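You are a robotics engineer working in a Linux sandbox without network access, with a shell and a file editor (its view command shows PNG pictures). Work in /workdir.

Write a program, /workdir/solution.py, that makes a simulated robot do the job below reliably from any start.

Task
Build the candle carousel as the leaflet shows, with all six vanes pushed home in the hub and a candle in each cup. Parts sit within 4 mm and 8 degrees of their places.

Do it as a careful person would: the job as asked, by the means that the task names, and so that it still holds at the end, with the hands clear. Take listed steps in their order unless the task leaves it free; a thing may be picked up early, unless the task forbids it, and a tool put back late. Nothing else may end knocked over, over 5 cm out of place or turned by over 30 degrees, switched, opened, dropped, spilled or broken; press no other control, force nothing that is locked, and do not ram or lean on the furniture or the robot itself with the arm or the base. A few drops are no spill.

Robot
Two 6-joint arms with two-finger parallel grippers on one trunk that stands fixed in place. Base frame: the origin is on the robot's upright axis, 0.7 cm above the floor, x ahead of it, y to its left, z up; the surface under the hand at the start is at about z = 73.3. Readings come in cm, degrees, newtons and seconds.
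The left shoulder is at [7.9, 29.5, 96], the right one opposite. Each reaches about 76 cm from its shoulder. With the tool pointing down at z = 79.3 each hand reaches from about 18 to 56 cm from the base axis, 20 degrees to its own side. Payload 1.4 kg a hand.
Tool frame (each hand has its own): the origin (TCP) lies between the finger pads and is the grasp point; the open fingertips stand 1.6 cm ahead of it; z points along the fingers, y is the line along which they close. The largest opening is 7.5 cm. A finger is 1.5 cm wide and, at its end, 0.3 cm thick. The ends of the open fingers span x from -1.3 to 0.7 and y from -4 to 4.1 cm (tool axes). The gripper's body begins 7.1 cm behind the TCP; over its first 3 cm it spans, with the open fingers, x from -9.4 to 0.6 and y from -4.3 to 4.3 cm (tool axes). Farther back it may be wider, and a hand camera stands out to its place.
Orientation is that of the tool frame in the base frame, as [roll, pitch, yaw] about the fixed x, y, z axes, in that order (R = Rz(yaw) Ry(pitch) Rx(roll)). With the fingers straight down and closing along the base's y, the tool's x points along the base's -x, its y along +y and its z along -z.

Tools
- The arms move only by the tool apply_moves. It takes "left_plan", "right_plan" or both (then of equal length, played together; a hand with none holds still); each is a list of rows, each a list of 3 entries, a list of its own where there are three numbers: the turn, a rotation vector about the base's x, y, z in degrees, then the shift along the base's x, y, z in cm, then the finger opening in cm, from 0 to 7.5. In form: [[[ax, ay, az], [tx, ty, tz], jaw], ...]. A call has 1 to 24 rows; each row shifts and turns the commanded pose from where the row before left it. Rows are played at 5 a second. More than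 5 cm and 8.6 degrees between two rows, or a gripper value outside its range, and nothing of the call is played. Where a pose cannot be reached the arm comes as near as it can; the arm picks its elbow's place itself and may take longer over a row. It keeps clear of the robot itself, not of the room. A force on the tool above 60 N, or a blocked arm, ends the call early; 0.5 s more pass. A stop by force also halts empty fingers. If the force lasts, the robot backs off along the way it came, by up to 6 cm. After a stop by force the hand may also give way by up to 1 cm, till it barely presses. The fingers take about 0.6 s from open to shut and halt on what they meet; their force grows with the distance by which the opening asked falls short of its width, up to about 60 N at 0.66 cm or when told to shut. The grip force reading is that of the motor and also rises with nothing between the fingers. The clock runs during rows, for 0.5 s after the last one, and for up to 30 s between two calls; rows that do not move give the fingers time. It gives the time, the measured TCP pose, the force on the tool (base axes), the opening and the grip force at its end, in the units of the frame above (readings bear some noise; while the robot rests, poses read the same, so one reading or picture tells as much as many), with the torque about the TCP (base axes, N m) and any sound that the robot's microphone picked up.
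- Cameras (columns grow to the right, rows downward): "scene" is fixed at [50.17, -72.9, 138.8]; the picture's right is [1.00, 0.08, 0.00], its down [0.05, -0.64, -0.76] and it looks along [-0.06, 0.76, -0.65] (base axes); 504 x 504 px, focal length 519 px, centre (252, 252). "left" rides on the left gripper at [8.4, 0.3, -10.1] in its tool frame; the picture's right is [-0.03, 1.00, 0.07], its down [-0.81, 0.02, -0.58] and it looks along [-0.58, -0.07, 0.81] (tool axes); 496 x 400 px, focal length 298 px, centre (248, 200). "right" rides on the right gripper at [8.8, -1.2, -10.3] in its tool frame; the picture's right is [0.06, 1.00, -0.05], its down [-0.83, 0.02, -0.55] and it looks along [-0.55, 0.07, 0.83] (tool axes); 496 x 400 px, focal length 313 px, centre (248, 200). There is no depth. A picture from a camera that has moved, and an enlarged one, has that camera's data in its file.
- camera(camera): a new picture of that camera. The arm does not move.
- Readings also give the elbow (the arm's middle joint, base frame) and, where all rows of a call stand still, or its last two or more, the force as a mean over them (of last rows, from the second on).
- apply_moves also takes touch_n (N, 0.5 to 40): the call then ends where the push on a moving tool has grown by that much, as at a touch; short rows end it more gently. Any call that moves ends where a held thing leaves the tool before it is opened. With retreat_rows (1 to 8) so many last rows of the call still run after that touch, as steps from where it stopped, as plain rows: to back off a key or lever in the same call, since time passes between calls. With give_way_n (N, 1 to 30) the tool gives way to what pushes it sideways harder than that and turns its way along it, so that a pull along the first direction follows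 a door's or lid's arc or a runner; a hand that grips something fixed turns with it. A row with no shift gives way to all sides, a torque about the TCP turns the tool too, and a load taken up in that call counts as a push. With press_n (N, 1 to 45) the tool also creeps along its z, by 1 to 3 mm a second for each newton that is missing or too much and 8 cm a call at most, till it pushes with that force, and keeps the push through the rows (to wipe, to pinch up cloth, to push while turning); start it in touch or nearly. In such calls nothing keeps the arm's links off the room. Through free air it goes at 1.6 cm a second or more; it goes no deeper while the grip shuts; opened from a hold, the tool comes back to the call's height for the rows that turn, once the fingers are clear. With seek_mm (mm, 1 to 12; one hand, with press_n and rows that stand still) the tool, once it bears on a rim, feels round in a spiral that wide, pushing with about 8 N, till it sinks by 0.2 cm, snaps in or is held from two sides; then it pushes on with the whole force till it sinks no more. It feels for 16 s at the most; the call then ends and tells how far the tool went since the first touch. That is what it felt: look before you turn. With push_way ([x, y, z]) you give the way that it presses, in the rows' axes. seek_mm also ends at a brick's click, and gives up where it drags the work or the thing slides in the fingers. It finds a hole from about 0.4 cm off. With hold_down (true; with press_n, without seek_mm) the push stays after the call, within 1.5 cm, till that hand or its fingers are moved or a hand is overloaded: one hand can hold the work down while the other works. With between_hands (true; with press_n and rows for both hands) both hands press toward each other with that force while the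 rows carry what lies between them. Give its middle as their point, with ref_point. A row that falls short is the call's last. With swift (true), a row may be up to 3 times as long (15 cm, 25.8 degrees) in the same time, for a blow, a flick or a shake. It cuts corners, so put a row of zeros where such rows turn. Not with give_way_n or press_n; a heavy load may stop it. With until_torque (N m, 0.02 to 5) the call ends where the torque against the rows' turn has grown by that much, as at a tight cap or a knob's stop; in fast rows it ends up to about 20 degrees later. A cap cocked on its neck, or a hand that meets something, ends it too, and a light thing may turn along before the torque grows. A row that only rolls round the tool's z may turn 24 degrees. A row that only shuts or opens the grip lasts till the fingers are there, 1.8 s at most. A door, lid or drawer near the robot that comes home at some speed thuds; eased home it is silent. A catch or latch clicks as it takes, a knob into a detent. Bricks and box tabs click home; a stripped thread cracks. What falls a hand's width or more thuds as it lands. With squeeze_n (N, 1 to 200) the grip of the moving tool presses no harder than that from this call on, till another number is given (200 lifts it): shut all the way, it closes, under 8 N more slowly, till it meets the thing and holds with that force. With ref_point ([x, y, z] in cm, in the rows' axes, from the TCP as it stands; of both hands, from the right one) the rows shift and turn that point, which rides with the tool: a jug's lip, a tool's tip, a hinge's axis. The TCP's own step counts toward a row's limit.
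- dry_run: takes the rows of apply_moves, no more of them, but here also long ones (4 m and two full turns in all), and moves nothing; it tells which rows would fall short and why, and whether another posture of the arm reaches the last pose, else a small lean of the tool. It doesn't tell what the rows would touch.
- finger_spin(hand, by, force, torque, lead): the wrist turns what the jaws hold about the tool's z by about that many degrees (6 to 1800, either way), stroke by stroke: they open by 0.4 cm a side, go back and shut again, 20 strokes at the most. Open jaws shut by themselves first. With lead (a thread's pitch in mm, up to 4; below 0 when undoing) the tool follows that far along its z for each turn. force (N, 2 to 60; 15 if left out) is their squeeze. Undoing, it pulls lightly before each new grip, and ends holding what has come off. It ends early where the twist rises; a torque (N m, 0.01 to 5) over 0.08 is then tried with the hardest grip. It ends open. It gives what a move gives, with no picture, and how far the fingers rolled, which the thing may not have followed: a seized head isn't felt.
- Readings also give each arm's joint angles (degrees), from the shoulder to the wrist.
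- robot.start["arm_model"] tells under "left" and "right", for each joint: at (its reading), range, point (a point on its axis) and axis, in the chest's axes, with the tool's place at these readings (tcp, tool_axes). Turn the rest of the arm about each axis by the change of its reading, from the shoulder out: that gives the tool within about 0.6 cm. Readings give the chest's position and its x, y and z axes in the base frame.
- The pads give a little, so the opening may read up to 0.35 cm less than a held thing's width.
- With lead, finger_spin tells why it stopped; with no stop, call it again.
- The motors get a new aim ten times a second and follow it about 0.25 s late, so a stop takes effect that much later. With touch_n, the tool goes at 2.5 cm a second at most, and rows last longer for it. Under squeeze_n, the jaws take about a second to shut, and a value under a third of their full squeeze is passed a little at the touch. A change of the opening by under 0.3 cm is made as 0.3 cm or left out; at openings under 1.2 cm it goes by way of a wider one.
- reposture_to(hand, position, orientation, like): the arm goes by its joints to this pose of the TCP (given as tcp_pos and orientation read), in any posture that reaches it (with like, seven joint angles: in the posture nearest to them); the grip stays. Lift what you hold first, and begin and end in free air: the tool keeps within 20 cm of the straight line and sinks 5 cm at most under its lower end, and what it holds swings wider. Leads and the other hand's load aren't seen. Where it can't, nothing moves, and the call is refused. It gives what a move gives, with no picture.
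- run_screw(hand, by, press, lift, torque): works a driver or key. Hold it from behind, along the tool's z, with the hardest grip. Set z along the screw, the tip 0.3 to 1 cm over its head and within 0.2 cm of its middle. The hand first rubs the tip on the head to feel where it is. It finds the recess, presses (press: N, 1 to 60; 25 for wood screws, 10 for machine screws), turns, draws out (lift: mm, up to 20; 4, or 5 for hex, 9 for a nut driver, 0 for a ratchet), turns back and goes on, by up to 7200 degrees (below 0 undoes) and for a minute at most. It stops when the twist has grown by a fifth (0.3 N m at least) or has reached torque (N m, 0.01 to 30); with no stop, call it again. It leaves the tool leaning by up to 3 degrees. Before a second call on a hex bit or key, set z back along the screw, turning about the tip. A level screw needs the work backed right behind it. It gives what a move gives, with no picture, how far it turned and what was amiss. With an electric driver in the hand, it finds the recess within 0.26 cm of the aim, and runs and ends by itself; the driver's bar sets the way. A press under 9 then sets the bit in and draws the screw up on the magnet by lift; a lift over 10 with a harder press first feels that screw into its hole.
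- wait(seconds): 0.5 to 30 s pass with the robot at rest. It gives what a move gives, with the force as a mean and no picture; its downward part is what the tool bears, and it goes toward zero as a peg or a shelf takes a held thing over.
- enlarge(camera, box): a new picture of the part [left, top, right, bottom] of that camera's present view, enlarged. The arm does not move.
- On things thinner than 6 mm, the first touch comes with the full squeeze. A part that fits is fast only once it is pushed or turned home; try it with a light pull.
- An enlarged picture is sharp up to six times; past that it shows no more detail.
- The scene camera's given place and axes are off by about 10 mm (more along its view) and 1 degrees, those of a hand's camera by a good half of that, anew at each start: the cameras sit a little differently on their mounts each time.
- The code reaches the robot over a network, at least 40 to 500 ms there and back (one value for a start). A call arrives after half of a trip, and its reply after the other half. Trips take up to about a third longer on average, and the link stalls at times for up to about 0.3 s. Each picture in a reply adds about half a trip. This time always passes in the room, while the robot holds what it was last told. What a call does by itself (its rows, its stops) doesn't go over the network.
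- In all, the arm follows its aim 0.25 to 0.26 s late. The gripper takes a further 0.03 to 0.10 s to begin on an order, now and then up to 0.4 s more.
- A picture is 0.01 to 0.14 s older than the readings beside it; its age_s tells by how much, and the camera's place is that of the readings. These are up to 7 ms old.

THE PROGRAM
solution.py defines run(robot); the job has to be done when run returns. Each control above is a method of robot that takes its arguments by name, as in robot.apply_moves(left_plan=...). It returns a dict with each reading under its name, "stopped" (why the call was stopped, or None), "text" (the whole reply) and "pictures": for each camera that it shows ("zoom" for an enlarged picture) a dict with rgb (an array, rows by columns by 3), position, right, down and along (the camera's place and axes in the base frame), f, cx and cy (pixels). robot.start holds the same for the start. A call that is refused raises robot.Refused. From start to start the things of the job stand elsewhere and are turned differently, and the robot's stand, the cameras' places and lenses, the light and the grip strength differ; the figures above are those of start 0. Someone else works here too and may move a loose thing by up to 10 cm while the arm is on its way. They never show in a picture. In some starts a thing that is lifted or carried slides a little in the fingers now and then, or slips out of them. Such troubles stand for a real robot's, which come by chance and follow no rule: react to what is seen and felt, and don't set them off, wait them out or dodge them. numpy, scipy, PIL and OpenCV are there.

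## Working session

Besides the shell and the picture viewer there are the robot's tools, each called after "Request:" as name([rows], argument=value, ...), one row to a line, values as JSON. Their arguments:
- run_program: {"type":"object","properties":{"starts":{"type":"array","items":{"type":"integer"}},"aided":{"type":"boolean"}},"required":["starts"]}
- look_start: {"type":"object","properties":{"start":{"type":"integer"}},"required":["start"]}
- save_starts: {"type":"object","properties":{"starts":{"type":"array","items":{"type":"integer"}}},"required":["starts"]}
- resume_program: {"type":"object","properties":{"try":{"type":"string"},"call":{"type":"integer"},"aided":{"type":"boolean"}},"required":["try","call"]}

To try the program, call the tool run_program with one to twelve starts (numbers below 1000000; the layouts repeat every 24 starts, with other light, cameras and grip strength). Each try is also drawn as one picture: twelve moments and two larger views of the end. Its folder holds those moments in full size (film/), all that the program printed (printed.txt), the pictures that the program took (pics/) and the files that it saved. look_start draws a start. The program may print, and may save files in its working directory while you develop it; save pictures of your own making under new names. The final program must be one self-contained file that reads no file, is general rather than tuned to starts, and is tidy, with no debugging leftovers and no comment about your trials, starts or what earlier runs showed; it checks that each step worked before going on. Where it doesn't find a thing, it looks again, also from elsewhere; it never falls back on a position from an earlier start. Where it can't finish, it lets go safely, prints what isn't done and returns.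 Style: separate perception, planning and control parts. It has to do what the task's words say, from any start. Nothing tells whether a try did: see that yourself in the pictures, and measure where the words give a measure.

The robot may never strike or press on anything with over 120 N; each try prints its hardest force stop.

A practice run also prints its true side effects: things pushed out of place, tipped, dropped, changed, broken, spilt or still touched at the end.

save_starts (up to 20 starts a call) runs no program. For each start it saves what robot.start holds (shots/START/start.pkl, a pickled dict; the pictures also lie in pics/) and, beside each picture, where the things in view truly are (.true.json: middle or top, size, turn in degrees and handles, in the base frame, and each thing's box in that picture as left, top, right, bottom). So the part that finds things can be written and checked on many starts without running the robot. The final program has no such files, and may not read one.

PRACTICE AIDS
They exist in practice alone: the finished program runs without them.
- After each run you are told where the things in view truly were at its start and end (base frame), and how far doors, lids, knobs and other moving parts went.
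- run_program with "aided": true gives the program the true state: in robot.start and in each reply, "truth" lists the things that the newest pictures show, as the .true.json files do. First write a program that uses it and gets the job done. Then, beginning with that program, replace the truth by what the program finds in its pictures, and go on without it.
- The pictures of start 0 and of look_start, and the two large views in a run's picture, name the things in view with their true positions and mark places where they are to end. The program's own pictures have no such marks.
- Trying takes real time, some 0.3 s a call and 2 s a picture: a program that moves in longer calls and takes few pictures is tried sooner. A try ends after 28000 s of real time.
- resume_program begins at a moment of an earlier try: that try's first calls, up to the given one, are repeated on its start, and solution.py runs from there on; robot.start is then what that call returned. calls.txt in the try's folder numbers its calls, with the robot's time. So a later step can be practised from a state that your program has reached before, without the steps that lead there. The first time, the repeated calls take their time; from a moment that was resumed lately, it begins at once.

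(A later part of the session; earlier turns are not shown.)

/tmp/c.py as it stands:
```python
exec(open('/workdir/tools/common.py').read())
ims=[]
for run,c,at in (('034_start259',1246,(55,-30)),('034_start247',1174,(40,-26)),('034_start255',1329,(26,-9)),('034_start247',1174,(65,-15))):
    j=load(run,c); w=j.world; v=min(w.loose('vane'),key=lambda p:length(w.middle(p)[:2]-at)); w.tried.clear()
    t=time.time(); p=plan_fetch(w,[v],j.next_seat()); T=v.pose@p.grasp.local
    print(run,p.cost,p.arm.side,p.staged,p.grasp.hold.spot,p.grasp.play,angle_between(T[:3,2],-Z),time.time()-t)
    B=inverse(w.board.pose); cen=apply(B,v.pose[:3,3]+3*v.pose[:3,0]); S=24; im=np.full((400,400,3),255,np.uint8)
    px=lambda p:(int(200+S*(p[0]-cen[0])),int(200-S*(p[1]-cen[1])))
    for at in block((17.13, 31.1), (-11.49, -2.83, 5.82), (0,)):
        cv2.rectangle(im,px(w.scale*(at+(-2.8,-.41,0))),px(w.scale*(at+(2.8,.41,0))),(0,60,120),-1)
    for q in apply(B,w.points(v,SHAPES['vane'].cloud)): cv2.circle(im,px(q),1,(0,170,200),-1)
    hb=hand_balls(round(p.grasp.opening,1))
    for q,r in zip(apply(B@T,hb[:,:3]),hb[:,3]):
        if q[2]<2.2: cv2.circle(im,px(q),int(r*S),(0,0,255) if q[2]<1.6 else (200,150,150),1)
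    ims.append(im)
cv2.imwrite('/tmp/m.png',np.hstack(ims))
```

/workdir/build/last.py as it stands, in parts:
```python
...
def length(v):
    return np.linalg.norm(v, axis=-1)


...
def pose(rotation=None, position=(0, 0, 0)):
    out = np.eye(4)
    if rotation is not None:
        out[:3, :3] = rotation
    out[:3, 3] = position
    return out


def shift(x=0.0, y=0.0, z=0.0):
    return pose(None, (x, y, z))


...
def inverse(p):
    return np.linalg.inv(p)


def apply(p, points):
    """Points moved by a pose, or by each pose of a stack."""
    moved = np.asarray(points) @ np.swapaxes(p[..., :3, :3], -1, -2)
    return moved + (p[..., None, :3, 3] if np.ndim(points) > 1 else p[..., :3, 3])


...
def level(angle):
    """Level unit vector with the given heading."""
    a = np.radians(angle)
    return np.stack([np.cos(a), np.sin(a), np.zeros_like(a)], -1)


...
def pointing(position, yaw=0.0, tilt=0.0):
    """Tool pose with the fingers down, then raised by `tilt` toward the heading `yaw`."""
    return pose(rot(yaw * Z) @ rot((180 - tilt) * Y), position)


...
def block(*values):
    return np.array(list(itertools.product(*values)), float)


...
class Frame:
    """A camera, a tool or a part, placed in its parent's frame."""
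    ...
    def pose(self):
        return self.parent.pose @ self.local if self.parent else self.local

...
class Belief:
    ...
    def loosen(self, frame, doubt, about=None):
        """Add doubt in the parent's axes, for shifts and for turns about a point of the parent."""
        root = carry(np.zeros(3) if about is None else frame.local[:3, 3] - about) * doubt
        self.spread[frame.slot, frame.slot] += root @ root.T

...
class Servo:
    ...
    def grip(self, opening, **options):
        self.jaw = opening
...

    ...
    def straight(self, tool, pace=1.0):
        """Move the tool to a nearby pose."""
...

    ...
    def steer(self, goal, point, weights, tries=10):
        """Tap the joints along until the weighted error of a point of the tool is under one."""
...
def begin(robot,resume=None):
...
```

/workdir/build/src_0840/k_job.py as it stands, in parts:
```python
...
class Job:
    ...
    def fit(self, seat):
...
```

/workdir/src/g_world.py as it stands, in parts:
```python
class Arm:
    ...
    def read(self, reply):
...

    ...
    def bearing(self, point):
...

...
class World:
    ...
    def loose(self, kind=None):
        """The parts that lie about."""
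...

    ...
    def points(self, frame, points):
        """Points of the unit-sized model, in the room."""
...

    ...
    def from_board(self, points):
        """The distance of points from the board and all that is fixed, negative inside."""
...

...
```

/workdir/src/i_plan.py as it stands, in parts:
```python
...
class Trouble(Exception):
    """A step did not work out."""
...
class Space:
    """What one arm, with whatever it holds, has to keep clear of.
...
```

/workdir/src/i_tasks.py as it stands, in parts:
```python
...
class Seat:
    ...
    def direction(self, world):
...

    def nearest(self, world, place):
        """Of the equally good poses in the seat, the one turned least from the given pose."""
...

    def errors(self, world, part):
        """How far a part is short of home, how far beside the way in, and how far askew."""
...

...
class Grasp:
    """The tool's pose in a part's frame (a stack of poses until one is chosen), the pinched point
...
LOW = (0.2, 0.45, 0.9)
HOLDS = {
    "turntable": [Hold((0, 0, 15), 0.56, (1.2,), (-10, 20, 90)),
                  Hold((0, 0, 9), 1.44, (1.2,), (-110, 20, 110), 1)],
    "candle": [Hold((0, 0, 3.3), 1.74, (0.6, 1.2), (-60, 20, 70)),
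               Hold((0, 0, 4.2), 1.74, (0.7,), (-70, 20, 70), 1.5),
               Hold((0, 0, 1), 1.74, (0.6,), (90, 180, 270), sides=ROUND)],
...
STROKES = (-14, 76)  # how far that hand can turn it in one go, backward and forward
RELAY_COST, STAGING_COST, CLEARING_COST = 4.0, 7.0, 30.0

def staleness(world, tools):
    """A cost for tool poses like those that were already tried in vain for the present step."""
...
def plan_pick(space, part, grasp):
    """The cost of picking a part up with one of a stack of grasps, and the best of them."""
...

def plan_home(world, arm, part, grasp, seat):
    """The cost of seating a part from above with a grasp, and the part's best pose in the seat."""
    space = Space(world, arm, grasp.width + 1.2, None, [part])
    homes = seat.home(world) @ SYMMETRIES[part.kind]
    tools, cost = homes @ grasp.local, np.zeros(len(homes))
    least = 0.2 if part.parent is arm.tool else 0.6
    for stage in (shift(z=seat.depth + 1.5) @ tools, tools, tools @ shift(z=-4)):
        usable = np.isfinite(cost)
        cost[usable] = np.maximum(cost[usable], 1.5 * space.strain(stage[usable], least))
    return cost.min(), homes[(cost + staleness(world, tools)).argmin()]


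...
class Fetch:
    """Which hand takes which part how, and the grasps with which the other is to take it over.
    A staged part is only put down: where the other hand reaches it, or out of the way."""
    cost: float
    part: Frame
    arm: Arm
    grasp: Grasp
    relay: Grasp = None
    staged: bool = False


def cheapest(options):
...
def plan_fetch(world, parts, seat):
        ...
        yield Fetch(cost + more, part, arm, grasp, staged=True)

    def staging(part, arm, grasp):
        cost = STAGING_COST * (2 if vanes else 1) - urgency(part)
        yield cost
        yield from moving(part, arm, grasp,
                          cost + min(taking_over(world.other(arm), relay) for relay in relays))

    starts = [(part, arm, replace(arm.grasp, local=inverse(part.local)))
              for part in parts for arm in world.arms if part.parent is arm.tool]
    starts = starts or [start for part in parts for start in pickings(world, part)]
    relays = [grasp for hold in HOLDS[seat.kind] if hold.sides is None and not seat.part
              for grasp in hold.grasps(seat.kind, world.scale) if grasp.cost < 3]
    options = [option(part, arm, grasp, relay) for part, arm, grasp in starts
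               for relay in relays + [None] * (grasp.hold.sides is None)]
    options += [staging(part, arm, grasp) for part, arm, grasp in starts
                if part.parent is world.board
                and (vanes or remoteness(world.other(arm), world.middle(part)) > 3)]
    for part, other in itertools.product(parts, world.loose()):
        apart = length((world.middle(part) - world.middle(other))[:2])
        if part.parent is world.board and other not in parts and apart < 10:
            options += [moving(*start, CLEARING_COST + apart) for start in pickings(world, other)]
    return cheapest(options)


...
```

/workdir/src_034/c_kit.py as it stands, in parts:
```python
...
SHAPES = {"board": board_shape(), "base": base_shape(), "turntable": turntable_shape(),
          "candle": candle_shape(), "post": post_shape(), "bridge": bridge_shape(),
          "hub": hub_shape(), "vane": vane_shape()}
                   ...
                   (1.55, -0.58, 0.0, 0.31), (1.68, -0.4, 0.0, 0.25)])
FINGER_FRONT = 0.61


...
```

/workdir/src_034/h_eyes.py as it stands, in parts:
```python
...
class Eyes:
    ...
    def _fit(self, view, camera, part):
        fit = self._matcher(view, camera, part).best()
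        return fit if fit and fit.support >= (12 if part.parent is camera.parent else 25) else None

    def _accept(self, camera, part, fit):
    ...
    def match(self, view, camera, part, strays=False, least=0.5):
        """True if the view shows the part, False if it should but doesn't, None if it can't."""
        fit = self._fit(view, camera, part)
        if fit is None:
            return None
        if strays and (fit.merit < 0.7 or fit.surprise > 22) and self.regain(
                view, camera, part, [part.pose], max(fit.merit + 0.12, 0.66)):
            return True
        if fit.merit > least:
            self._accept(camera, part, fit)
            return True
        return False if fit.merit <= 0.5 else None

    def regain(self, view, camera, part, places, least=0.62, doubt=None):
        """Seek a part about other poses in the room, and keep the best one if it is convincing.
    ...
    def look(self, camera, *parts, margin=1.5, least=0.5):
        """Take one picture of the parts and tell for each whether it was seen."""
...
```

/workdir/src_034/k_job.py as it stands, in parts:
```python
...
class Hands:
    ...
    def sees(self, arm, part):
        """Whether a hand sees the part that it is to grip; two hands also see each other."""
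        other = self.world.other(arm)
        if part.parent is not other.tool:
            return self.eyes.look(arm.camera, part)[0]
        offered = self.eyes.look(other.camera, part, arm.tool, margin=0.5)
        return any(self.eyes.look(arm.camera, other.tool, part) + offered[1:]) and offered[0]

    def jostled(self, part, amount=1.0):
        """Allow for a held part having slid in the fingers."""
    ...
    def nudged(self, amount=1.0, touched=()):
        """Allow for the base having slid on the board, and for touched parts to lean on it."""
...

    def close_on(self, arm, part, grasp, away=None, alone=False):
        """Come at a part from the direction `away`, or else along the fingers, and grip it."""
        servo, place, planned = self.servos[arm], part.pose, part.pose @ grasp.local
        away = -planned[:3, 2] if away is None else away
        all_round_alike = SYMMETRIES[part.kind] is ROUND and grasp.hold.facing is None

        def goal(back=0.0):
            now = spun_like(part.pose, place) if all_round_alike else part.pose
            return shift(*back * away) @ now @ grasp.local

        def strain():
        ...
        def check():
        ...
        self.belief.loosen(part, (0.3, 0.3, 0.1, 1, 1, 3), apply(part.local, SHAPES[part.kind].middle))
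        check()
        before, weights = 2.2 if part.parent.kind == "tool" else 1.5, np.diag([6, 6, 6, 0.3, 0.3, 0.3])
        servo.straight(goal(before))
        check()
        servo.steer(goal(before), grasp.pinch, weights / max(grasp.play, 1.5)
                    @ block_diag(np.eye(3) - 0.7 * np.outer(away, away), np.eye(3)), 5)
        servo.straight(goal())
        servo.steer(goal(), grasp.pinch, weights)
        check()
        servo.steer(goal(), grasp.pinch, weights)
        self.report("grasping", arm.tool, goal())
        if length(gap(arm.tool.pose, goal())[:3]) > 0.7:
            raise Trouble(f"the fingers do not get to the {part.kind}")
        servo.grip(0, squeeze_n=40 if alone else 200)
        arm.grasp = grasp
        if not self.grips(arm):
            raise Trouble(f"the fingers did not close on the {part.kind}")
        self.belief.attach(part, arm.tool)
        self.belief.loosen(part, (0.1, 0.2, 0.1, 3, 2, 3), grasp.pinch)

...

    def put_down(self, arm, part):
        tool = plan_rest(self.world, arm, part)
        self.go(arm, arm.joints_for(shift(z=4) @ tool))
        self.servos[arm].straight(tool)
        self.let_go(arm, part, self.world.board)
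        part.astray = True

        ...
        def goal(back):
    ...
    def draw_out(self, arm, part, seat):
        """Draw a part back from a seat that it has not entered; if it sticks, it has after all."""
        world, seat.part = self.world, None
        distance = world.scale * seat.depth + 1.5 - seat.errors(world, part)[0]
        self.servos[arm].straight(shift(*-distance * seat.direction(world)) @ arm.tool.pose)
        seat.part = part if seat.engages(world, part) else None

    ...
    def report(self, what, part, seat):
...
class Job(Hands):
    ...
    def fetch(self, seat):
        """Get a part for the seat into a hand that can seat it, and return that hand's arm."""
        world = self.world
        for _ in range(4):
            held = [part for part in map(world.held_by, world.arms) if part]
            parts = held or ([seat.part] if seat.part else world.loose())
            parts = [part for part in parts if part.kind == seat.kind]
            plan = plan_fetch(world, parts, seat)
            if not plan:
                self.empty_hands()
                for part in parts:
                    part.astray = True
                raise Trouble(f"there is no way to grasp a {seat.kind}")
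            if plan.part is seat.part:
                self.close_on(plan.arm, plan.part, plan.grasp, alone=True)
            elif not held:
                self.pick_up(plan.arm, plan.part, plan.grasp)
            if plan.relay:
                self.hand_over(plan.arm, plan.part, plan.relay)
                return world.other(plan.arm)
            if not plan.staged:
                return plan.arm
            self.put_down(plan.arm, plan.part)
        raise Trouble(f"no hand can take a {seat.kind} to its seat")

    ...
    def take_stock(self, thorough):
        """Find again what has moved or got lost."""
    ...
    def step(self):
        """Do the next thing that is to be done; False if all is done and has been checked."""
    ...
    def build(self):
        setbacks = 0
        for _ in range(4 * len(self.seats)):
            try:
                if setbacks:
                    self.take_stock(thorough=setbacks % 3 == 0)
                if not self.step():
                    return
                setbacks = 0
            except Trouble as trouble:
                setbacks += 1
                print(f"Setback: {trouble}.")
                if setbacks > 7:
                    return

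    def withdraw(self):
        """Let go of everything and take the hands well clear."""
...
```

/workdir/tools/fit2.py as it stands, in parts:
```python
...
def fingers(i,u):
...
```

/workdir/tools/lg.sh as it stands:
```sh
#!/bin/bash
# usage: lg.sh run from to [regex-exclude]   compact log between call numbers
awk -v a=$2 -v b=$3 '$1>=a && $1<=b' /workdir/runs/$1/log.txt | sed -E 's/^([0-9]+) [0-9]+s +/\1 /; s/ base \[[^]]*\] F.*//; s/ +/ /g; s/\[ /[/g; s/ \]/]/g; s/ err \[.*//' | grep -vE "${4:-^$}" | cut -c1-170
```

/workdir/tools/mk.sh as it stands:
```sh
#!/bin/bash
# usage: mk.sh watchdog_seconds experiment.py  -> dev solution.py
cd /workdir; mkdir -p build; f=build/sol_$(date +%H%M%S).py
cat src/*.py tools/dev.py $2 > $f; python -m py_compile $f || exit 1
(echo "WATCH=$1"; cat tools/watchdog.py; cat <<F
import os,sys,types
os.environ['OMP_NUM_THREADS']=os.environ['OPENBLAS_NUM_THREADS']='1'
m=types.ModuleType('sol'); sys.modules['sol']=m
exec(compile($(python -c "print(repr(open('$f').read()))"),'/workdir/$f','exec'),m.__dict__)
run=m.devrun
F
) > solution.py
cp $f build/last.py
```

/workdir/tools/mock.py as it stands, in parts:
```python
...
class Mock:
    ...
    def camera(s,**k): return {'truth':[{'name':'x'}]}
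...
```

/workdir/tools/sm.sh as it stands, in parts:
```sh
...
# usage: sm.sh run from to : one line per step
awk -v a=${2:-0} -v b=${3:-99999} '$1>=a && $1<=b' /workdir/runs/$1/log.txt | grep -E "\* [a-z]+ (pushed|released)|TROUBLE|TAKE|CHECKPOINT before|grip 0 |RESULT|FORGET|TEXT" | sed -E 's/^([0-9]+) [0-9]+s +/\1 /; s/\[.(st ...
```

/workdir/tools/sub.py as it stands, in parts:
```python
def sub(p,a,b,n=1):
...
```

View /tmp/m.png

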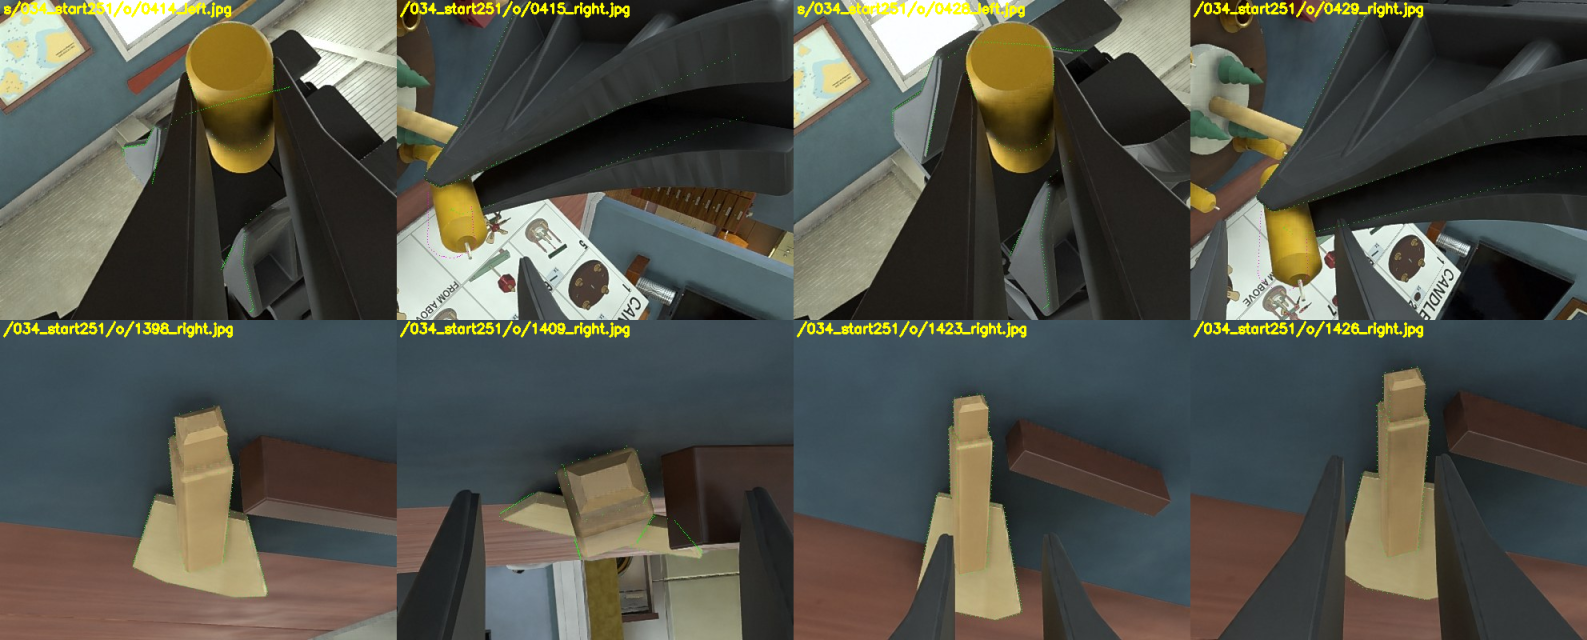

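```bash
cd /workdir; cat > /tmp/e.py <<'E'
exec(open('/workdir/tools/sub.py').read())
T='src/i_tasks.py'; K='src/k_job.py'; H='src/h_eyes.py'
sub(T,'RELAY_COST, STAGING_COST, CLEARING_COST = 4.0, 7.0, 30.0','RELAY_COST, STAGING_COST, DRAGGING_COST, CLEARING_COST = 4.0, 7.0, 16.0, 30.0')
sub(T,'''def plan_home(world''','''def plan_drag(world, arm, vane):
    """The cost of sliding a vane under the shut fingers to where it is easier to take, and of
    taking it there; how the fingers are set on it; and the slide."""
    space, cloud = Space(world, arm, 4.5, None, [vane]), world.points(vane, SHAPES["vane"].cloud)
    grasps = [grasp for hold in HOLDS["vane"] if hold.spot[0] == 2.3
              for grasp in replace(hold, depths=LOW[:1], tilts=(15, 15, 15)).grasps(
                  "vane", world.scale, (3.2,))]
    tools = np.array([pointing(spot, arm.bearing(spot) + yaw, tilt) @ shift(*-FINGERTIP)
                      for spot in world.points(vane, (2.5 * X, 5 * X)) - 0.2 * Z
                      for yaw, tilt in block(range(-90, 91, 30), (5, 20, 35))])

    def leeway(slide):
        return min(world.from_board(cloud + slide + 0.3 * Z).min(),
                   space.tree.query(cloud + slide)[0].min() - 0.5, 0.1)

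    def taking(slide):
        slid = Frame("vane", None, shift(*slide) @ vane.pose)
        return min(plan_pick(space, slid, grasp)[0] for grasp in grasps)

    setting, best = space.strain(tools, 0.2) + 4 * staleness(world, tools), (np.inf, pose(), None)
    for slide in np.vstack([far * level(np.arange(0, 360, 20)) for far in (3, 5)]):
        if all(leeway(share * slide) > leeway(0) - 0.08 for share in np.linspace(0.1, 1, 8)):
            cost = setting + space.strain(shift(*slide) @ tools, 0.2)
            cost = cost / 4 + max(taking(0.7 * slide), taking(slide)) + length(slide) / 3
            if cost.min() < best[0]:
                best = cost.min(), tools[cost.argmin()], slide
    return best[0], Grasp(None, inverse(vane.pose) @ best[1], FINGERTIP, 0.3, 0, 0), best[2]


def plan_home(world''')
sub(T,"setting, best = space.strain(","space.opening = 0.3\n    setting, best = space.strain(")
sub(T,'''    A staged part is only put down: where the other hand reaches it, or out of the way."""''',
'''    A staged part is only put down: where the other hand reaches it, or out of the way.
    With a slide, it is only dragged that far."""''')
sub(T,'''    staged: bool = False
''','''    staged: bool = False
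    slide: np.ndarray = None
''')
sub(T,'''    starts = [(part, arm, replace(arm.grasp''','''    def dragging(part, arm):
        cost = DRAGGING_COST + RELAY_COST - urgency(part)
        yield cost
        more, grasp, slide = plan_drag(world, arm, part)
        yield cost + more
        yield Fetch(cost + more, part, arm, grasp, slide=slide)

    starts = [(part, arm, replace(arm.grasp''')
sub(T,'''    for part, other in itertools.product(parts, world.loose()):
''','''    options += [dragging(part, arm) for part in parts for arm in world.arms
                if vanes and part.parent is world.board]
    for part, other in itertools.product(parts, world.loose()):
''')
sub(T,'''    space, cloud = Space(world, arm, 4.5, None, [vane]), world.points(vane, SHAPES["vane"].cloud)
''','''    space, wide = (Space(world, arm, opening, None, [vane]) for opening in (0.3, 4.5))
    cloud = world.points(vane, SHAPES["vane"].cloud)
''')
sub(T,"    space.opening = 0.3\n","")
sub(T,"plan_pick(space, slid, grasp)","plan_pick(wide, slid, grasp)")
sub('src/c_kit.py','FINGER_FRONT = 0.61\n','FINGER_FRONT, FINGERTIP = 0.61, 1.68 * Z\n')

sub(K,'''    def close_on(self, arm, part, grasp, away=None, alone=False):
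        """Come at a part from the direction `away`, or else along the fingers, and grip it."""
''','''    def reach(self, arm, part, grasp, away=None, alone=False):
        """Come at a part from the direction `away`, or else along the fingers."""
''')
sub(K,'''        servo.steer(goal(), grasp.pinch, weights)
        check()
        servo.steer(goal(), grasp.pinch, weights)
        self.report("grasping", arm.tool, goal())
        if length(gap(arm.tool.pose, goal())[:3]) > 0.7:
            raise Trouble(f"the fingers do not get to the {part.kind}")
        servo.grip(0, squeeze_n=40 if alone else 200)
''','''        if grasp.play:
            servo.steer(goal(), grasp.pinch, weights)
            check()
            servo.steer(goal(), grasp.pinch, weights)
        self.report("grasping", arm.tool, goal())
        if length(gap(arm.tool.pose, goal())[:3]) > (0.7 if grasp.play else 1.5):
            raise Trouble(f"the fingers do not get to the {part.kind}")

    def close_on(self, arm, part, grasp, away=None, alone=False):
        self.reach(arm, part, grasp, away, alone)
        self.servos[arm].grip(0, squeeze_n=40 if alone else 200)
''')
sub(K,'''    def put_down(self, arm, part):
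''','''    def drag(self, arm, part, touch, slide):
        """Set the shut fingers on a part, and slide it along the board."""
        servo = self.servos[arm]
        self.reach(arm, part, touch, Z, alone=True)
        end = shift(*slide) @ part.pose @ touch.local
        servo.straight(end, 0.6)
        part.local = inverse(part.parent.pose) @ shift(*slide) @ part.pose
        self.belief.loosen(part, (1, 1, 0.2, 8, 8, 10), apply(part.local, SHAPES[part.kind].middle))
        servo.straight(shift(z=6) @ end)
        servo.grip(5)
        part.astray = not self.eyes.look(arm.camera, part, margin=3)[0]
        if part.astray:
            raise Trouble(f"the {part.kind} has not slid as it should")

    def put_down(self, arm, part):
''')
sub(K,'''            if plan.part is seat.part:
                self.close_on''','''            if plan.slide is not None:
                self.drag(plan.arm, plan.part, plan.grasp, plan.slide)
                continue
            if plan.part is seat.part:
                self.close_on''')
sub(K,'''        return any(self.eyes.look(arm.camera, other.tool, part) + offered[1:]) and offered[0]
''','''        seen = self.eyes.look(arm.camera, other.tool, part)
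        if offered[0] and seen[1] is False:
            self.belief.loosen(arm.tool, (0.5, 0.5, 0.5, 1, 1, 1))
            seen = self.eyes.look(arm.camera, part, other.tool, least=0.6)
            offered = self.eyes.look(other.camera, part, arm.tool, margin=0.5)
        return any(seen + offered[1:]) and offered[0]
''')
sub(K,'''        world, seat.part = self.world, None
        distance = world.scale * seat.depth + 1.5 - seat.errors(world, part)[0]
        self.servos[arm].straight(shift(*-distance * seat.direction(world)) @ arm.tool.pose)
''','''        world, start, seat.part = self.world, arm.tool.pose, None
        distance = world.scale * seat.depth + 1.5 - seat.errors(world, part)[0]
        base_stood = seat.host == "base" and self.eyes.look(arm.camera, world.base, least=0.65)[0]
        self.servos[arm].straight(shift(*-distance * seat.direction(world)) @ start)
        self.nudged()
        if base_stood and self.eyes.look(arm.camera, world.base)[0] is False:
            self.servos[arm].straight(start)  # the base hangs on the part, and is set down again
            part.local = inverse(arm.tool.pose) @ seat.nearest(world, part.pose)
            self.jostled(part, 2)
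''')
sub(H,'''        if strays and (fit.merit < 0.7 or fit.surprise > 22) and self.regain(
                view, camera, part, [part.pose], max(fit.merit + 0.12, 0.66)):
''','''        doubtful = fit.merit < (0.7 if fit.support > 40 else 0.55) or fit.surprise > 22
        if strays and doubtful and self.regain(view, camera, part, [part.pose],
                                               max(fit.merit + 0.12, 0.66)):
''')
E
python /tmp/e.py; sed -i 's/print(run,p.cost,p.arm.side,p.staged,p.grasp.hold.spot,/print(run,p.cost,p.arm.side,p.staged,p.slide,p.grasp.hold and p.grasp.hold.spot,/' /tmp/c.py; timeout 300 python /tmp/c.py; grep -h -B1 -A1 "regain .* candle True from" runs/03[34]*/log.txt | grep -A1 -E "regain" | grep -v "^--" | sed -E 's/ [0-9]+s +/ /; s/ +/ /g' | paste - - | grep -E "see (left|right) candle" | awk '$7<0.7' | cut -c1-130 | head -50
```

```text
034_start259 16.368796956452567 right False None (0.6, 0, 0) 2.2 5.573320490258047 5.38586163520813
034_start247 31.66398761870056 right False [ 0.87 -4.92  0.  ] None 0 4.999999999999919 14.262519359588623
034_start255 14.302598615339011 right False None (2.75, 0, 0) 1.3 18.02942573486666 7.377930164337158
034_start247 35.23221165758918 right False None (2.75, 0, 0) 0.7 35.47987682843436 8.400512933731079
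745 regain left candle True from 0.58 [ 0.1 -0.37 -0.24 0.23 -0.22 0.56]	745 see left candle True q0.80 n100 s0 [-0.38 -0.24 0.04 
831 regain left candle True from 0.58 [-1.07 1.75 1.02 8.6 3.44 -8.77]	831 see left candle True q0.94 n72 s25 [ 1.26 0.98 -1.72 7.
463 regain left candle True from 0.65 [ 0.02 0.57 0.1 5.31 -1.42 5.39]	463 see left candle True q0.87 n40 s1 [ 0.13 -0.29 -0.49 5.
439 regain left candle True from 0.68 [-0.27 0.34 0.12 16.21 14.28 -0.95]	439 see left candle True q0.96 n24 s8 [-0.01 -0.11 -0.43
```

```bash
cd /workdir; tools/lg.sh 034_start240 320 475 "glide|inspected|vet|discover|see .* True q0.[89]|see .* True q1" | cut -c1-110 | head -70; echo;  tools/lg.sh 034_start256 1020 1215 "glide|steer|inspected|vet|discover|see .* True q0.[789]|see .* True q1" | cut -c1-110 | head -60
```

```text
325 steer 2 True 1.3->0.6 [-0.01 0. 0.16 -0.29 -0.17 -0.17]
330 steer 3 True 4.8->0.8 [-0.09 0.09 -0.4 0.09 0.5 -1.12]
332 * candle at 0.25 [0.09 -0.09 0.4 -0.1 -0.49 1.12]
334 steer 0 True 0.8->0.8 [-0.09 0.07 -0.37 0.13 0.63 -0.91]
336 * candle at -0.4 [-0.1 -0.03 -0.04 0.18 -0.21 0.81]
340 see right candle None q0.93 n15 s2 [-0.11 -0.12 0.01 -0.48 0.08 1.69]
341 * candle shaken [-0.21 0.1 -0.23 1.52 2.28 3.91]
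346 steer 3 True 3.2->0.9 [0.08 -0.07 0.19 -0.53 -0.41 -0.04]
354 steer 6 True 5.2->0.9 [-0.15 0.11 -0.55 0.53 0.98 -1.6]
356 * candle at 0.25 [0.15 -0.12 0.55 -0.53 -0.98 1.59]
362 steer 4 True 1.5->0.6 [-0.18 0.12 -0.55 1.07 1.85 -1.58]
364 * candle at -0.4 [0.01 -0.04 -0.02 -0.77 -1.29 1.55]
368 see right candle None q0.94 n16 s4 [-0.07 -0.12 0. -1.06 1.55 2.05]
369 * candle shaken [-0.17 0.16 -0.18 1.59 1.15 1.17]
375 steer 4 True 3.1->0.9 [0.24 -0.03 -0.02 -0.54 -0.21 -0.02]
385 steer 8 True 5.5->0.9 [-0.21 0.18 -0.78 1.13 2.03 -0.35]
387 * candle at 0.25 [0.24 -0.16 0.69 -1.05 -2.06 0.38]
391 steer 2 True 1.4->0.7 [-0.2 0.13 -0.59 1.49 2.35 -0.07]
393 * candle at -0.4 [-0.02 0.03 -0.13 -0.99 -1.67 0.06]
397 see right candle None q0.95 n19 s2 [-0.08 -0.08 0.01 -0.59 1.04 0.97]
398 * candle shaken [-0.07 0.08 -0.2 1.4 1.51 0.34]
402 steer 2 True 2.8->0.9 [0.08 0.03 -0.26 -0.27 -0.27 0.35]
409 steer 5 True 7.4->0.9 [-0.27 0.25 -1. 1. 1.34 -0.31]
411 * candle at 0.25 [-0.03 -0.02 0.18 -0.33 -0.45 0.31]
416 steer 3 True 1.3->0.7 [-0.06 0.02 -0.06 0.48 0.91 -0.71]
418 * candle at -0.4 [0.05 -0.02 0.12 -0.44 -0.86 0.7]
422 see right candle None q0.94 n16 s6 [-0.1 -0.15 -0. -1.33 1.91 2.16]
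423 * candle shaken [-0.2 0.17 -0.19 1.78 1.88 0.18]
425 TROUBLE the candle does not go in ['step', 'fit_from_above', 'start_in', 'enter']
425 CHECKPOINT stock scale 0.9687
426 regain left candle True [0.15 -0.17 -0.1 -0.63 0.44 -0.67]
428 regain scene base True from 0.27 [-0.22 -0.08 0.06 -0.01 -0.01 -0.76]
428 CHECKPOINT before candle scale 0.9687
428 PLAN 0.8 left relay None 0.0s
436 steer 1 True 1.5->0.8 [-0.17 0.01 0.16 0.3 0.22 -0.02]
439 steer 1 True 3.8->0.6 [-0.15 0.08 -0.46 0.78 0.06 -0.3]
441 * candle at 0.25 [0.09 -0.04 0.21 -0.64 0.14 0.3]
443 steer 0 True 0.6->0.6 [-0.06 0.01 -0.17 0.54 -0.25 -0.69]
445 * candle at -0.4 [-0.01 0.03 -0.04 -0.39 0.46 0.69]
449 see right candle None q0.78 n18 s1 [-0.04 -0.07 -0.02 -0.38 -0.14 0.22]
450 * candle shaken [-0.05 0.14 -0.32 2.26 0.92 -0.76]
453 regain left candle False from 0.68 
453 see left candle True q0.75 n32 s0 [-0. 0.01 0.01 -0.28 -0.09 0.13]
454 see right candle None q0.75 n16 s1 [-0.03 -0.04 0.01 -0.7 0.75 0.15]
455 * candle pushed 3 [0.53 0. 0.82] [-0. -0. 0.53 0.02 -0.82 -0.]
458 see left candle True q0.79 n30 s0 [0. -0.02 0.03 0.12 0.05 0.08]
459 see right candle None q0.86 n14 s0 [-0.01 -0.03 0.01 -0.8 0.86 0.2]
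460 * candle pushed 9 [0.4 0. 0.68] [0. -0. 0.4 0.23 -0.64 -0.]
463 regain left candle True from 0.65 [0.02 0.57 0.1 5.31 -1.42 5.39]
465 * candle pushed 14 [0.07 0.57 5.9] [0.02 0.57 0.07 5.71 -1.48 0.]
468 regain left candle False from 0.64 
468 see left candle True q0.74 n21 s1 [0.04 0.02 -0. 0.23 -0.11 0.31]
470 * candle pushed 20 [-0.1 0.05 1.16] [0.04 0.02 -0.1 0.58 1.01 0.]
472 grip 3.29 3.24 0.1

1030 * vane at 0.25 [0.05 0.17 1.43 -8.08 -0.19 3.56]
1041 * vane at -0.4 [-0.32 -0.17 0.1 -10.61 0.18 4.77]
1045 * vane shaken [-0.25 -0.04 0.06 -1.21 0.49 0.43]
1062 * vane at 0.25 [0.22 0.25 0.83 -2.34 0.33 0.87]
1065 see scene hub None q1.00 n21 s12 [0.13 0.23 0.05 0.01 -0.01 0.18]
1077 * vane at -0.4 [-0.49 -0.24 1.98 -10.32 -2.27 1.67]
1082 see scene hub None q1.00 n24 s5 [0.11 0.12 0.02 -0.01 0.01 0.13]
1082 * vane shaken [-1.17 -0.56 1.42 -2.89 -0.12 -2.6]
1103 * vane at 0.25 [0.27 0.32 0.77 -2.19 -0.62 0.88]
1106 see scene hub None q1.00 n24 s7 [0.12 0.16 0.02 -0.01 0. 0.1]
1117 * vane at -0.4 [-0.61 -0.1 0.48 -9.46 0.75 2.33]
1121 * vane shaken [-0.6 -0.02 0.29 -1.62 0.51 -0.04]
1139 * vane at 0.25 [0.23 0.34 0.58 -1.85 0.18 1.15]
1141 see right vane None q1.00 n19 s0 [-0.02 -0.01 0. -0.05 -0.01 -0.01]
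1142 see scene hub None q1.00 n24 s6 [0.09 0.17 0.03 0.01 0. 0.14]
1154 * vane at -0.4 [-0.28 -0.12 0.09 -7.56 1.23 1.74]
1158 * vane shaken [-0.61 -0.03 0.22 -1.61 0.45 -0.33]
1160 TROUBLE the vane does not go in ['step', 'fit_vane', 'start_in', 'enter']
1160 CHECKPOINT stock scale 1.0128
1161 regain left vane True from 0.90 [0.03 -0.07 -0.01 -0.24 -0.12 -0.73]
1162 grip 6.66 6.7 0.0
1166 CHECKPOINT before vane scale 1.0128
1166 PLAN -47.2 left relay None 0.9s
1169 TAKE right hub [50.89 6.6 96.42] cost 0.0 tilt 65 yaw 60 [-0.91 -0.53 1.58] [-0.01 0. 1.4]
1183 * tool grasping [0.05 -0.06 0.25 -0.18 0.02 -0.36]
1184 grip 0 4.97 55.2
1187 * hub swung 0.02742381488593537 [0.08 -0.17 0.04 0.08 -0.27 -0.22]
1196 see right vane None q0.97 n19 s1 [-0.03 -0.01 0.01 -0.23 0.09 0.03]
1197 see scene hub None q1.00 n18 s2 [-0.08 0.06 0.02 0.02 0. 0.02]
1209 * vane at 0.25 [0.11 0.33 0.13 -1.67 0.17 0.3]
1211 see right vane None q1.00 n15 s2 [0.02 0.02 0.02 -0.35 0.17 0.12]
1212 see scene hub None q1.00 n19 s0 [0.01 0.04 0.01 -0. -0. 0.06]
```

```bash
cd /workdir; tools/lg.sh 034_start256 1008 1085 "inspected|vet|discover" | cut -c1-120 | head -70; tools/lg.sh 034_start256 1215 1300 "glide|steer|see" | cut -c1-110 | head -20; o=runs/034_start256/o; p=runs/034_start240/o; python tools/mont.py /tmp/m.png 4 0.8 $p/0333* $p/0334* $p/0339* $p/0340* $o/1031* $o/1032* $o/1044* $o/1045*
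```

```text
1008 * hub swung 59.554646991948005 [0.08 0. -0.08 -0.08 -0.25 -0.3]
1010 glide left 1 [49.66 21.26 95.08] q [10. 36. 108. -17. -74. -79.]
1011 see left hub True q0.84 n155 s5 [0.12 0.06 -0.08 -0.41 -0.31 -0.87]
1011 see left vane True q0.93 n183 s1 [-0.02 0.09 -0.17 -1.2 0.09 -0.36]
1012 see right hub True q0.77 n156 s10 [0. -0.01 -0.11 0.8 -0.11 -0.12]
1012 see right vane True q0.95 n78 s8 [0.16 0.07 0.06 -0.51 1.05 -0.35]
1014 glide left 1 [50.52 20.36 95.18] q [9. 38. 106. -18. -74. -81.]
1019 steer 5 False 2.2->2.3 [0.19 0.02 0. 1.96 -0.9 -1.31]
1020 see left hub True q0.84 n149 s3 [0.05 0.09 -0.07 -0.13 -0.35 0.02]
1020 see left vane True q0.94 n191 s1 [0. -0. 0.02 0.07 0.35 -0.11]
1021 see right hub True q0.79 n151 s5 [-0. -0. -0.04 0.33 0. -0.03]
1021 see right vane True q1.00 n66 s3 [0.01 0.02 0.01 -0.16 0.34 -0.26]
1028 steer 7 False 7.9->8.1 [-0.41 -0.68 -0.43 6.8 -0.31 -4.4]
1030 glide left 1 [50.21 19.34 95.21] q [7. 42. 115. -59. -72. -109.]
1030 * vane at 0.25 [0.05 0.17 1.43 -8.08 -0.19 3.56]
1031 see left hub True q0.91 n130 s2 [0.11 0.01 -0.07 -0.21 -0.01 -0.11]
1031 see left vane True q0.94 n191 s1 [0.01 0.01 0.02 -0.08 0.23 0.01]
1032 see right hub True q0.80 n150 s3 [-0. -0. -0.03 0.2 -0.06 -0.03]
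1032 see right vane True q0.93 n28 s3 [0.05 -0.01 0.02 0.02 0.28 -0.3]
1039 steer 7 False 26.9->4.2 [-0.04 -0.31 -0.16 10.46 0.48 -5.5]
1041 glide left 1 [49.61 18.87 93.43] q [7. 47. 118. -73. -71. -118.]
1041 * vane at -0.4 [-0.32 -0.17 0.1 -10.61 0.18 4.77]
1044 see left hub True q0.83 n145 s8 [0.13 -0.31 0.08 -0.17 -0.02 0.18]
1044 see left vane True q0.95 n191 s1 [-0.02 -0.04 0.08 0.29 0.15 -0.12]
1045 see right hub True q0.81 n150 s2 [-0.01 -0. -0.01 0.09 0.07 -0.]
1045 see right vane True q1.00 n50 s11 [0.24 0.09 0.13 -0.51 1.05 -0.08]
1045 * vane shaken [-0.25 -0.04 0.06 -1.21 0.49 0.43]
1047 glide left 1 [50.46 19.83 95.28] q [8. 38. 106. -18. -75. -82.]
1052 steer 5 False 2.8->1.5 [-0.13 -0.12 -0.28 1.1 -0.01 -0.56]
1053 see left hub True q0.81 n170 s10 [-0.13 0.29 0.04 -0.12 -0.12 0.13]
1053 see left vane True q0.96 n190 s2 [0.02 -0. 0.04 0.09 0.31 0.]
1054 see right hub True q0.80 n150 s2 [-0. -0. -0.01 0.08 0.05 -0.]
1054 see right vane True q0.97 n39 s2 [-0.05 -0.01 -0.02 -0.14 0.1 -0.26]
1060 steer 6 False 5.8->5.5 [-0.38 -0.58 -0.28 1.42 -0.35 -1.41]
1062 glide left 1 [50.88 19.41 95.58] q [7. 38. 107. -27. -73. -88.]
1062 * vane at 0.25 [0.22 0.25 0.83 -2.34 0.33 0.87]
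1063 see left hub True q0.88 n185 s1 [-0.01 0.04 0. -0.15 -0.08 0.11]
1063 see left vane True q0.93 n191 s1 [0.01 -0. 0.02 0.05 0.21 -0.]
1064 see right hub True q0.82 n150 s1 [-0. -0. -0.02 0.02 0.03 -0.01]
1065 see scene hub None q1.00 n21 s12 [0.13 0.23 0.05 0.01 -0.01 0.18]
1065 see scene vane True q0.88 n190 s9 [0.14 0.21 0.04 0.08 0.47 -0.06]
1075 steer 10 False 14.7->16.4 [0.04 -0.28 -0.89 9. 1.72 -2.83]
1077 glide left 1 [50.02 18.75 95.35] q [6. 45. 114. -70. -74. -117.]
1077 * vane at -0.4 [-0.49 -0.24 1.98 -10.32 -2.27 1.67]
1080 see left hub True q0.83 n144 s3 [0.16 -0.01 0.11 -0.31 0.19 -0.06]
1080 see left vane True q0.94 n190 s0 [-0.04 -0. 0.02 0.18 0.02 -0.17]
1081 see right hub True q0.80 n150 s1 [-0. -0. -0.01 0.06 0.02 0.01]
1082 see scene hub None q1.00 n24 s5 [0.11 0.12 0.02 -0.01 0.01 0.13]
1082 see scene vane True q0.96 n150 s4 [0. -0.01 0.01 0.12 0.58 -0.46]
1082 * vane shaken [-1.17 -0.56 1.42 -2.89 -0.12 -2.6]
1084 glide left 1 [50.34 19.99 95.24] q [8. 38. 106. -17. -74. -81.]
1224 * vane at -0.4 [0.02 -0.16 0.27 -1.81 -0.38 0.11]
1228 * vane shaken [-0.13 -0.14 -0.12 -0.9 0.85 0.16]
1233 * vane pushed 8 [0.95 0.02 1.05] [0.02 0.95 -0.01 -0.43 0.29 0.92]
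1237 * vane pushed 14 [1. 0.01 1.35] [-0. 1. -0. -0.84 0.68 0.8]
1242 * vane pushed 20 [0.06 0.01 1.38] [-0.01 0.06 0. -1.32 0.32 0.25]
1247 * vane pushed 26 [0.02 0.01 0.32] [0. 0.02 -0.01 -0.25 -0.09 0.17]
1249 grip 1.72 1.7 0.2
1252 grip 6.66 6.7 0.1
1255 regain left hub False from 0.70 
1256 * vane released [-0.03 0.03 1.53] [0.02 -0.03 0.02 -0.2 -1.33 0.72]
1256 CHECKPOINT before vane scale 1.0129
1256 PLAN 12.0 right relay (9.4, 0, 0) 2.1s
1256 TAKE right vane [51.8 -26.16 77.02] cost 1.8 tilt 6 yaw -264 [2.3 0. 0.] [-0.06 0. 1.26]
1268 * tool grasping [-0.13 -0.02 -0.08 -0.22 0.08 0.06]
1269 grip 0 1.0 32.4
1272 regain right vane True from 0.84 [-0.1 0.02 -0.02 1.9 4.26 0.73]
1277 TAKE left vane [41.33 -21.67 88.14] cost 0.1 tilt 82 yaw -78 [9.4 0. 0.] [-0.33 0. 0.56]
```

View /tmp/m.png

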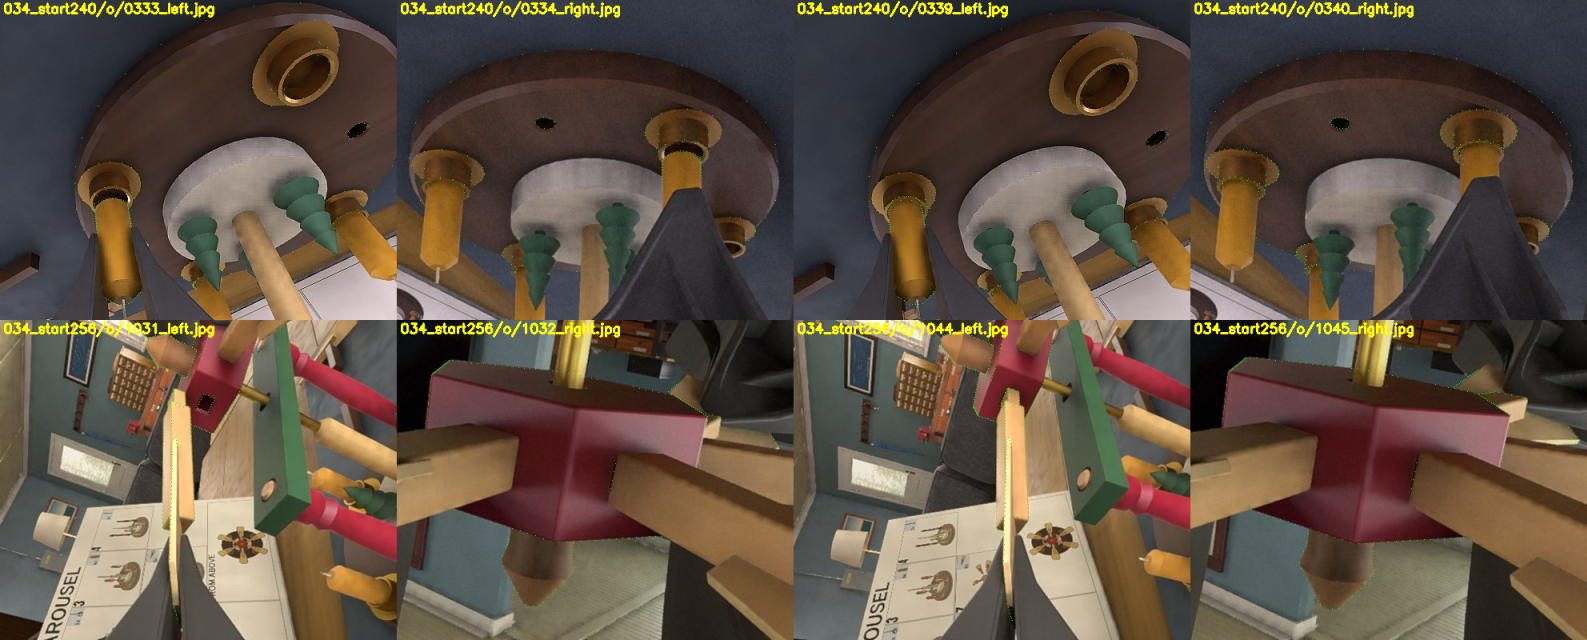

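```bash
cd /workdir; cat > /tmp/e.py <<'E'
exec(open('/workdir/tools/sub.py').read())
T='src/i_tasks.py'; K='src/k_job.py'; H='src/h_eyes.py'
sub(H,'''        return fit if fit and fit.support >= (12 if part.parent is camera.parent else 25) else None
''','''        if fit is None or fit.support >= 25 or part.parent is camera.parent:
            return fit
        return fit if part.parent and part.parent.kind == "tool" and fit.merit > 0.75 else None
''')
sub(K,'range(4 * len(self.seats))','range(6 * len(self.seats))')
sub(K,'setbacks > 7','setbacks > 11')
E
python /tmp/e.py; cat > exp/res.py <<'E'
CASES=[('034_start247',1174,2),('034_start259',1246,1),('034_start255',396,1),('034_start255',1329,1),('034_start251',390,1),('034_start240',290,1)]
def experiment(robot):
    t=robot.start['time_s']
    def when(c): return float(open('/workdir/runs/%s/calls.txt'%c[0]).read().split('\n')[c[1]-1].split()[1])
    run,call,n=min(CASES,key=lambda c:abs(when(c)-t)); print(run,call)
    j=begin(robot,(run,call)); done=0; bad=0
    for _ in range(8):
        try:
            if bad: j.take_stock(bad%3==0)
            j.step(); done+=1; bad=0
            if done>=n: break
        except Trouble as e: print(e); bad+=1
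    j.withdraw()
E
ls runs/034_start251/ck | grep -E "^03[5-9]"; sed -n 1174p runs/034_start247/calls.txt; tools/mk.sh 3000 exp/res.py; timeout 200 python tools/pre.py | tail -3
```

```text
0387.pkl
1174 1436.3 s enlarge
missing [] [True, True, True] True
mount diff [ 0.01  0.   -0.02 -0.    0.    0.  ]
```

Request:
resume_program(try="034_start247", call=1174)

```text
start 247: the program ran to its end; ended at 1788 s after 215 calls; force stops 0; side effects: fir vane2 is still touched; picture: runs/036_start247/film.png
truly, at the start (base frame, cm): carousel turntable middle [52.6, 28.6, 84.8], turned 144.0 degrees; carousel post middle [53.9, 47.2, 83.8], turned -117.0 degrees; carousel post middle [54.4, 41.5, 83.8], turned -165.0 degrees; carousel bridge middle [37.0, 40.8, 76.0], turned 90.0 degrees; vane hub middle [41.6, 29.9, 77.8], turned 98.0 degrees; carousel vane middle [40.4, -6.6, 77.4], turned 14.0 degrees; carousel vane middle [54.9, -1.6, 76.1], turned -164.0 degrees; carousel vane middle [66.5, -15.6, 75.4], turned -121.0 degrees; carousel vane middle [42.2, -26.5, 76.2], turned -100.0 degrees; carousel vane middle [49.8, -20.8, 77.3], turned -85.0 degrees; carousel vane middle [58.5, -20.1, 77.3], turned -85.0 degrees; carousel candle middle [42.7, 48.7, 78.1], turned -122.0 degrees; carousel candle middle [45.6, 47.8, 78.1], turned 171.0 degrees; carousel candle middle [41.9, 36.2, 78.1], turned 167.0 degrees; carousel candle middle [36.0, 10.7, 78.1], turned -119.0 degrees; carousel project board middle [47.2, 11.4, 75.9], turned -85.0 degrees
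truly, at the end (base frame, cm): carousel turntable middle [49.9, 11.3, 86.8], turned -173.0 degrees; carousel post middle [49.4, 18.3, 84.0], turned -128.0 degrees; carousel post middle [50.5, 4.5, 84.0], turned -171.0 degrees; carousel bridge middle [49.8, 11.2, 91.3], turned -85.0 degrees; vane hub middle [49.7, 10.9, 96.4], turned -21.0 degrees; carousel vane middle [56.2, 8.4, 95.3], turned -21.0 degrees; carousel vane middle [44.3, 6.7, 94.8], turned -141.0 degrees; carousel vane middle [24.1, -53.2, 104.5], turned 132.0 degrees; carousel vane middle [48.6, 17.8, 95.6], turned 99.0 degrees; carousel vane middle [50.8, 4.1, 94.9], turned -81.0 degrees; carousel vane middle [43.3, 13.5, 95.2], turned 159.0 degrees; carousel candle middle [44.5, 6.2, 80.1], turned -142.0 degrees; carousel candle middle [43.7, 16.2, 80.1], turned 87.0 degrees; carousel candle middle [55.5, 17.2, 80.1], turned 142.0 degrees; carousel candle middle [56.4, 7.2, 80.0], turned -129.0 degrees
034_start247 1174
the vane has not slid as it should
the fingers did not close on the vane
the hands find no place to pass the vane
there is no place to put the vane down
there is no place to put the vane down
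there is no place to put the vane down
there is no place to put the vane down
```

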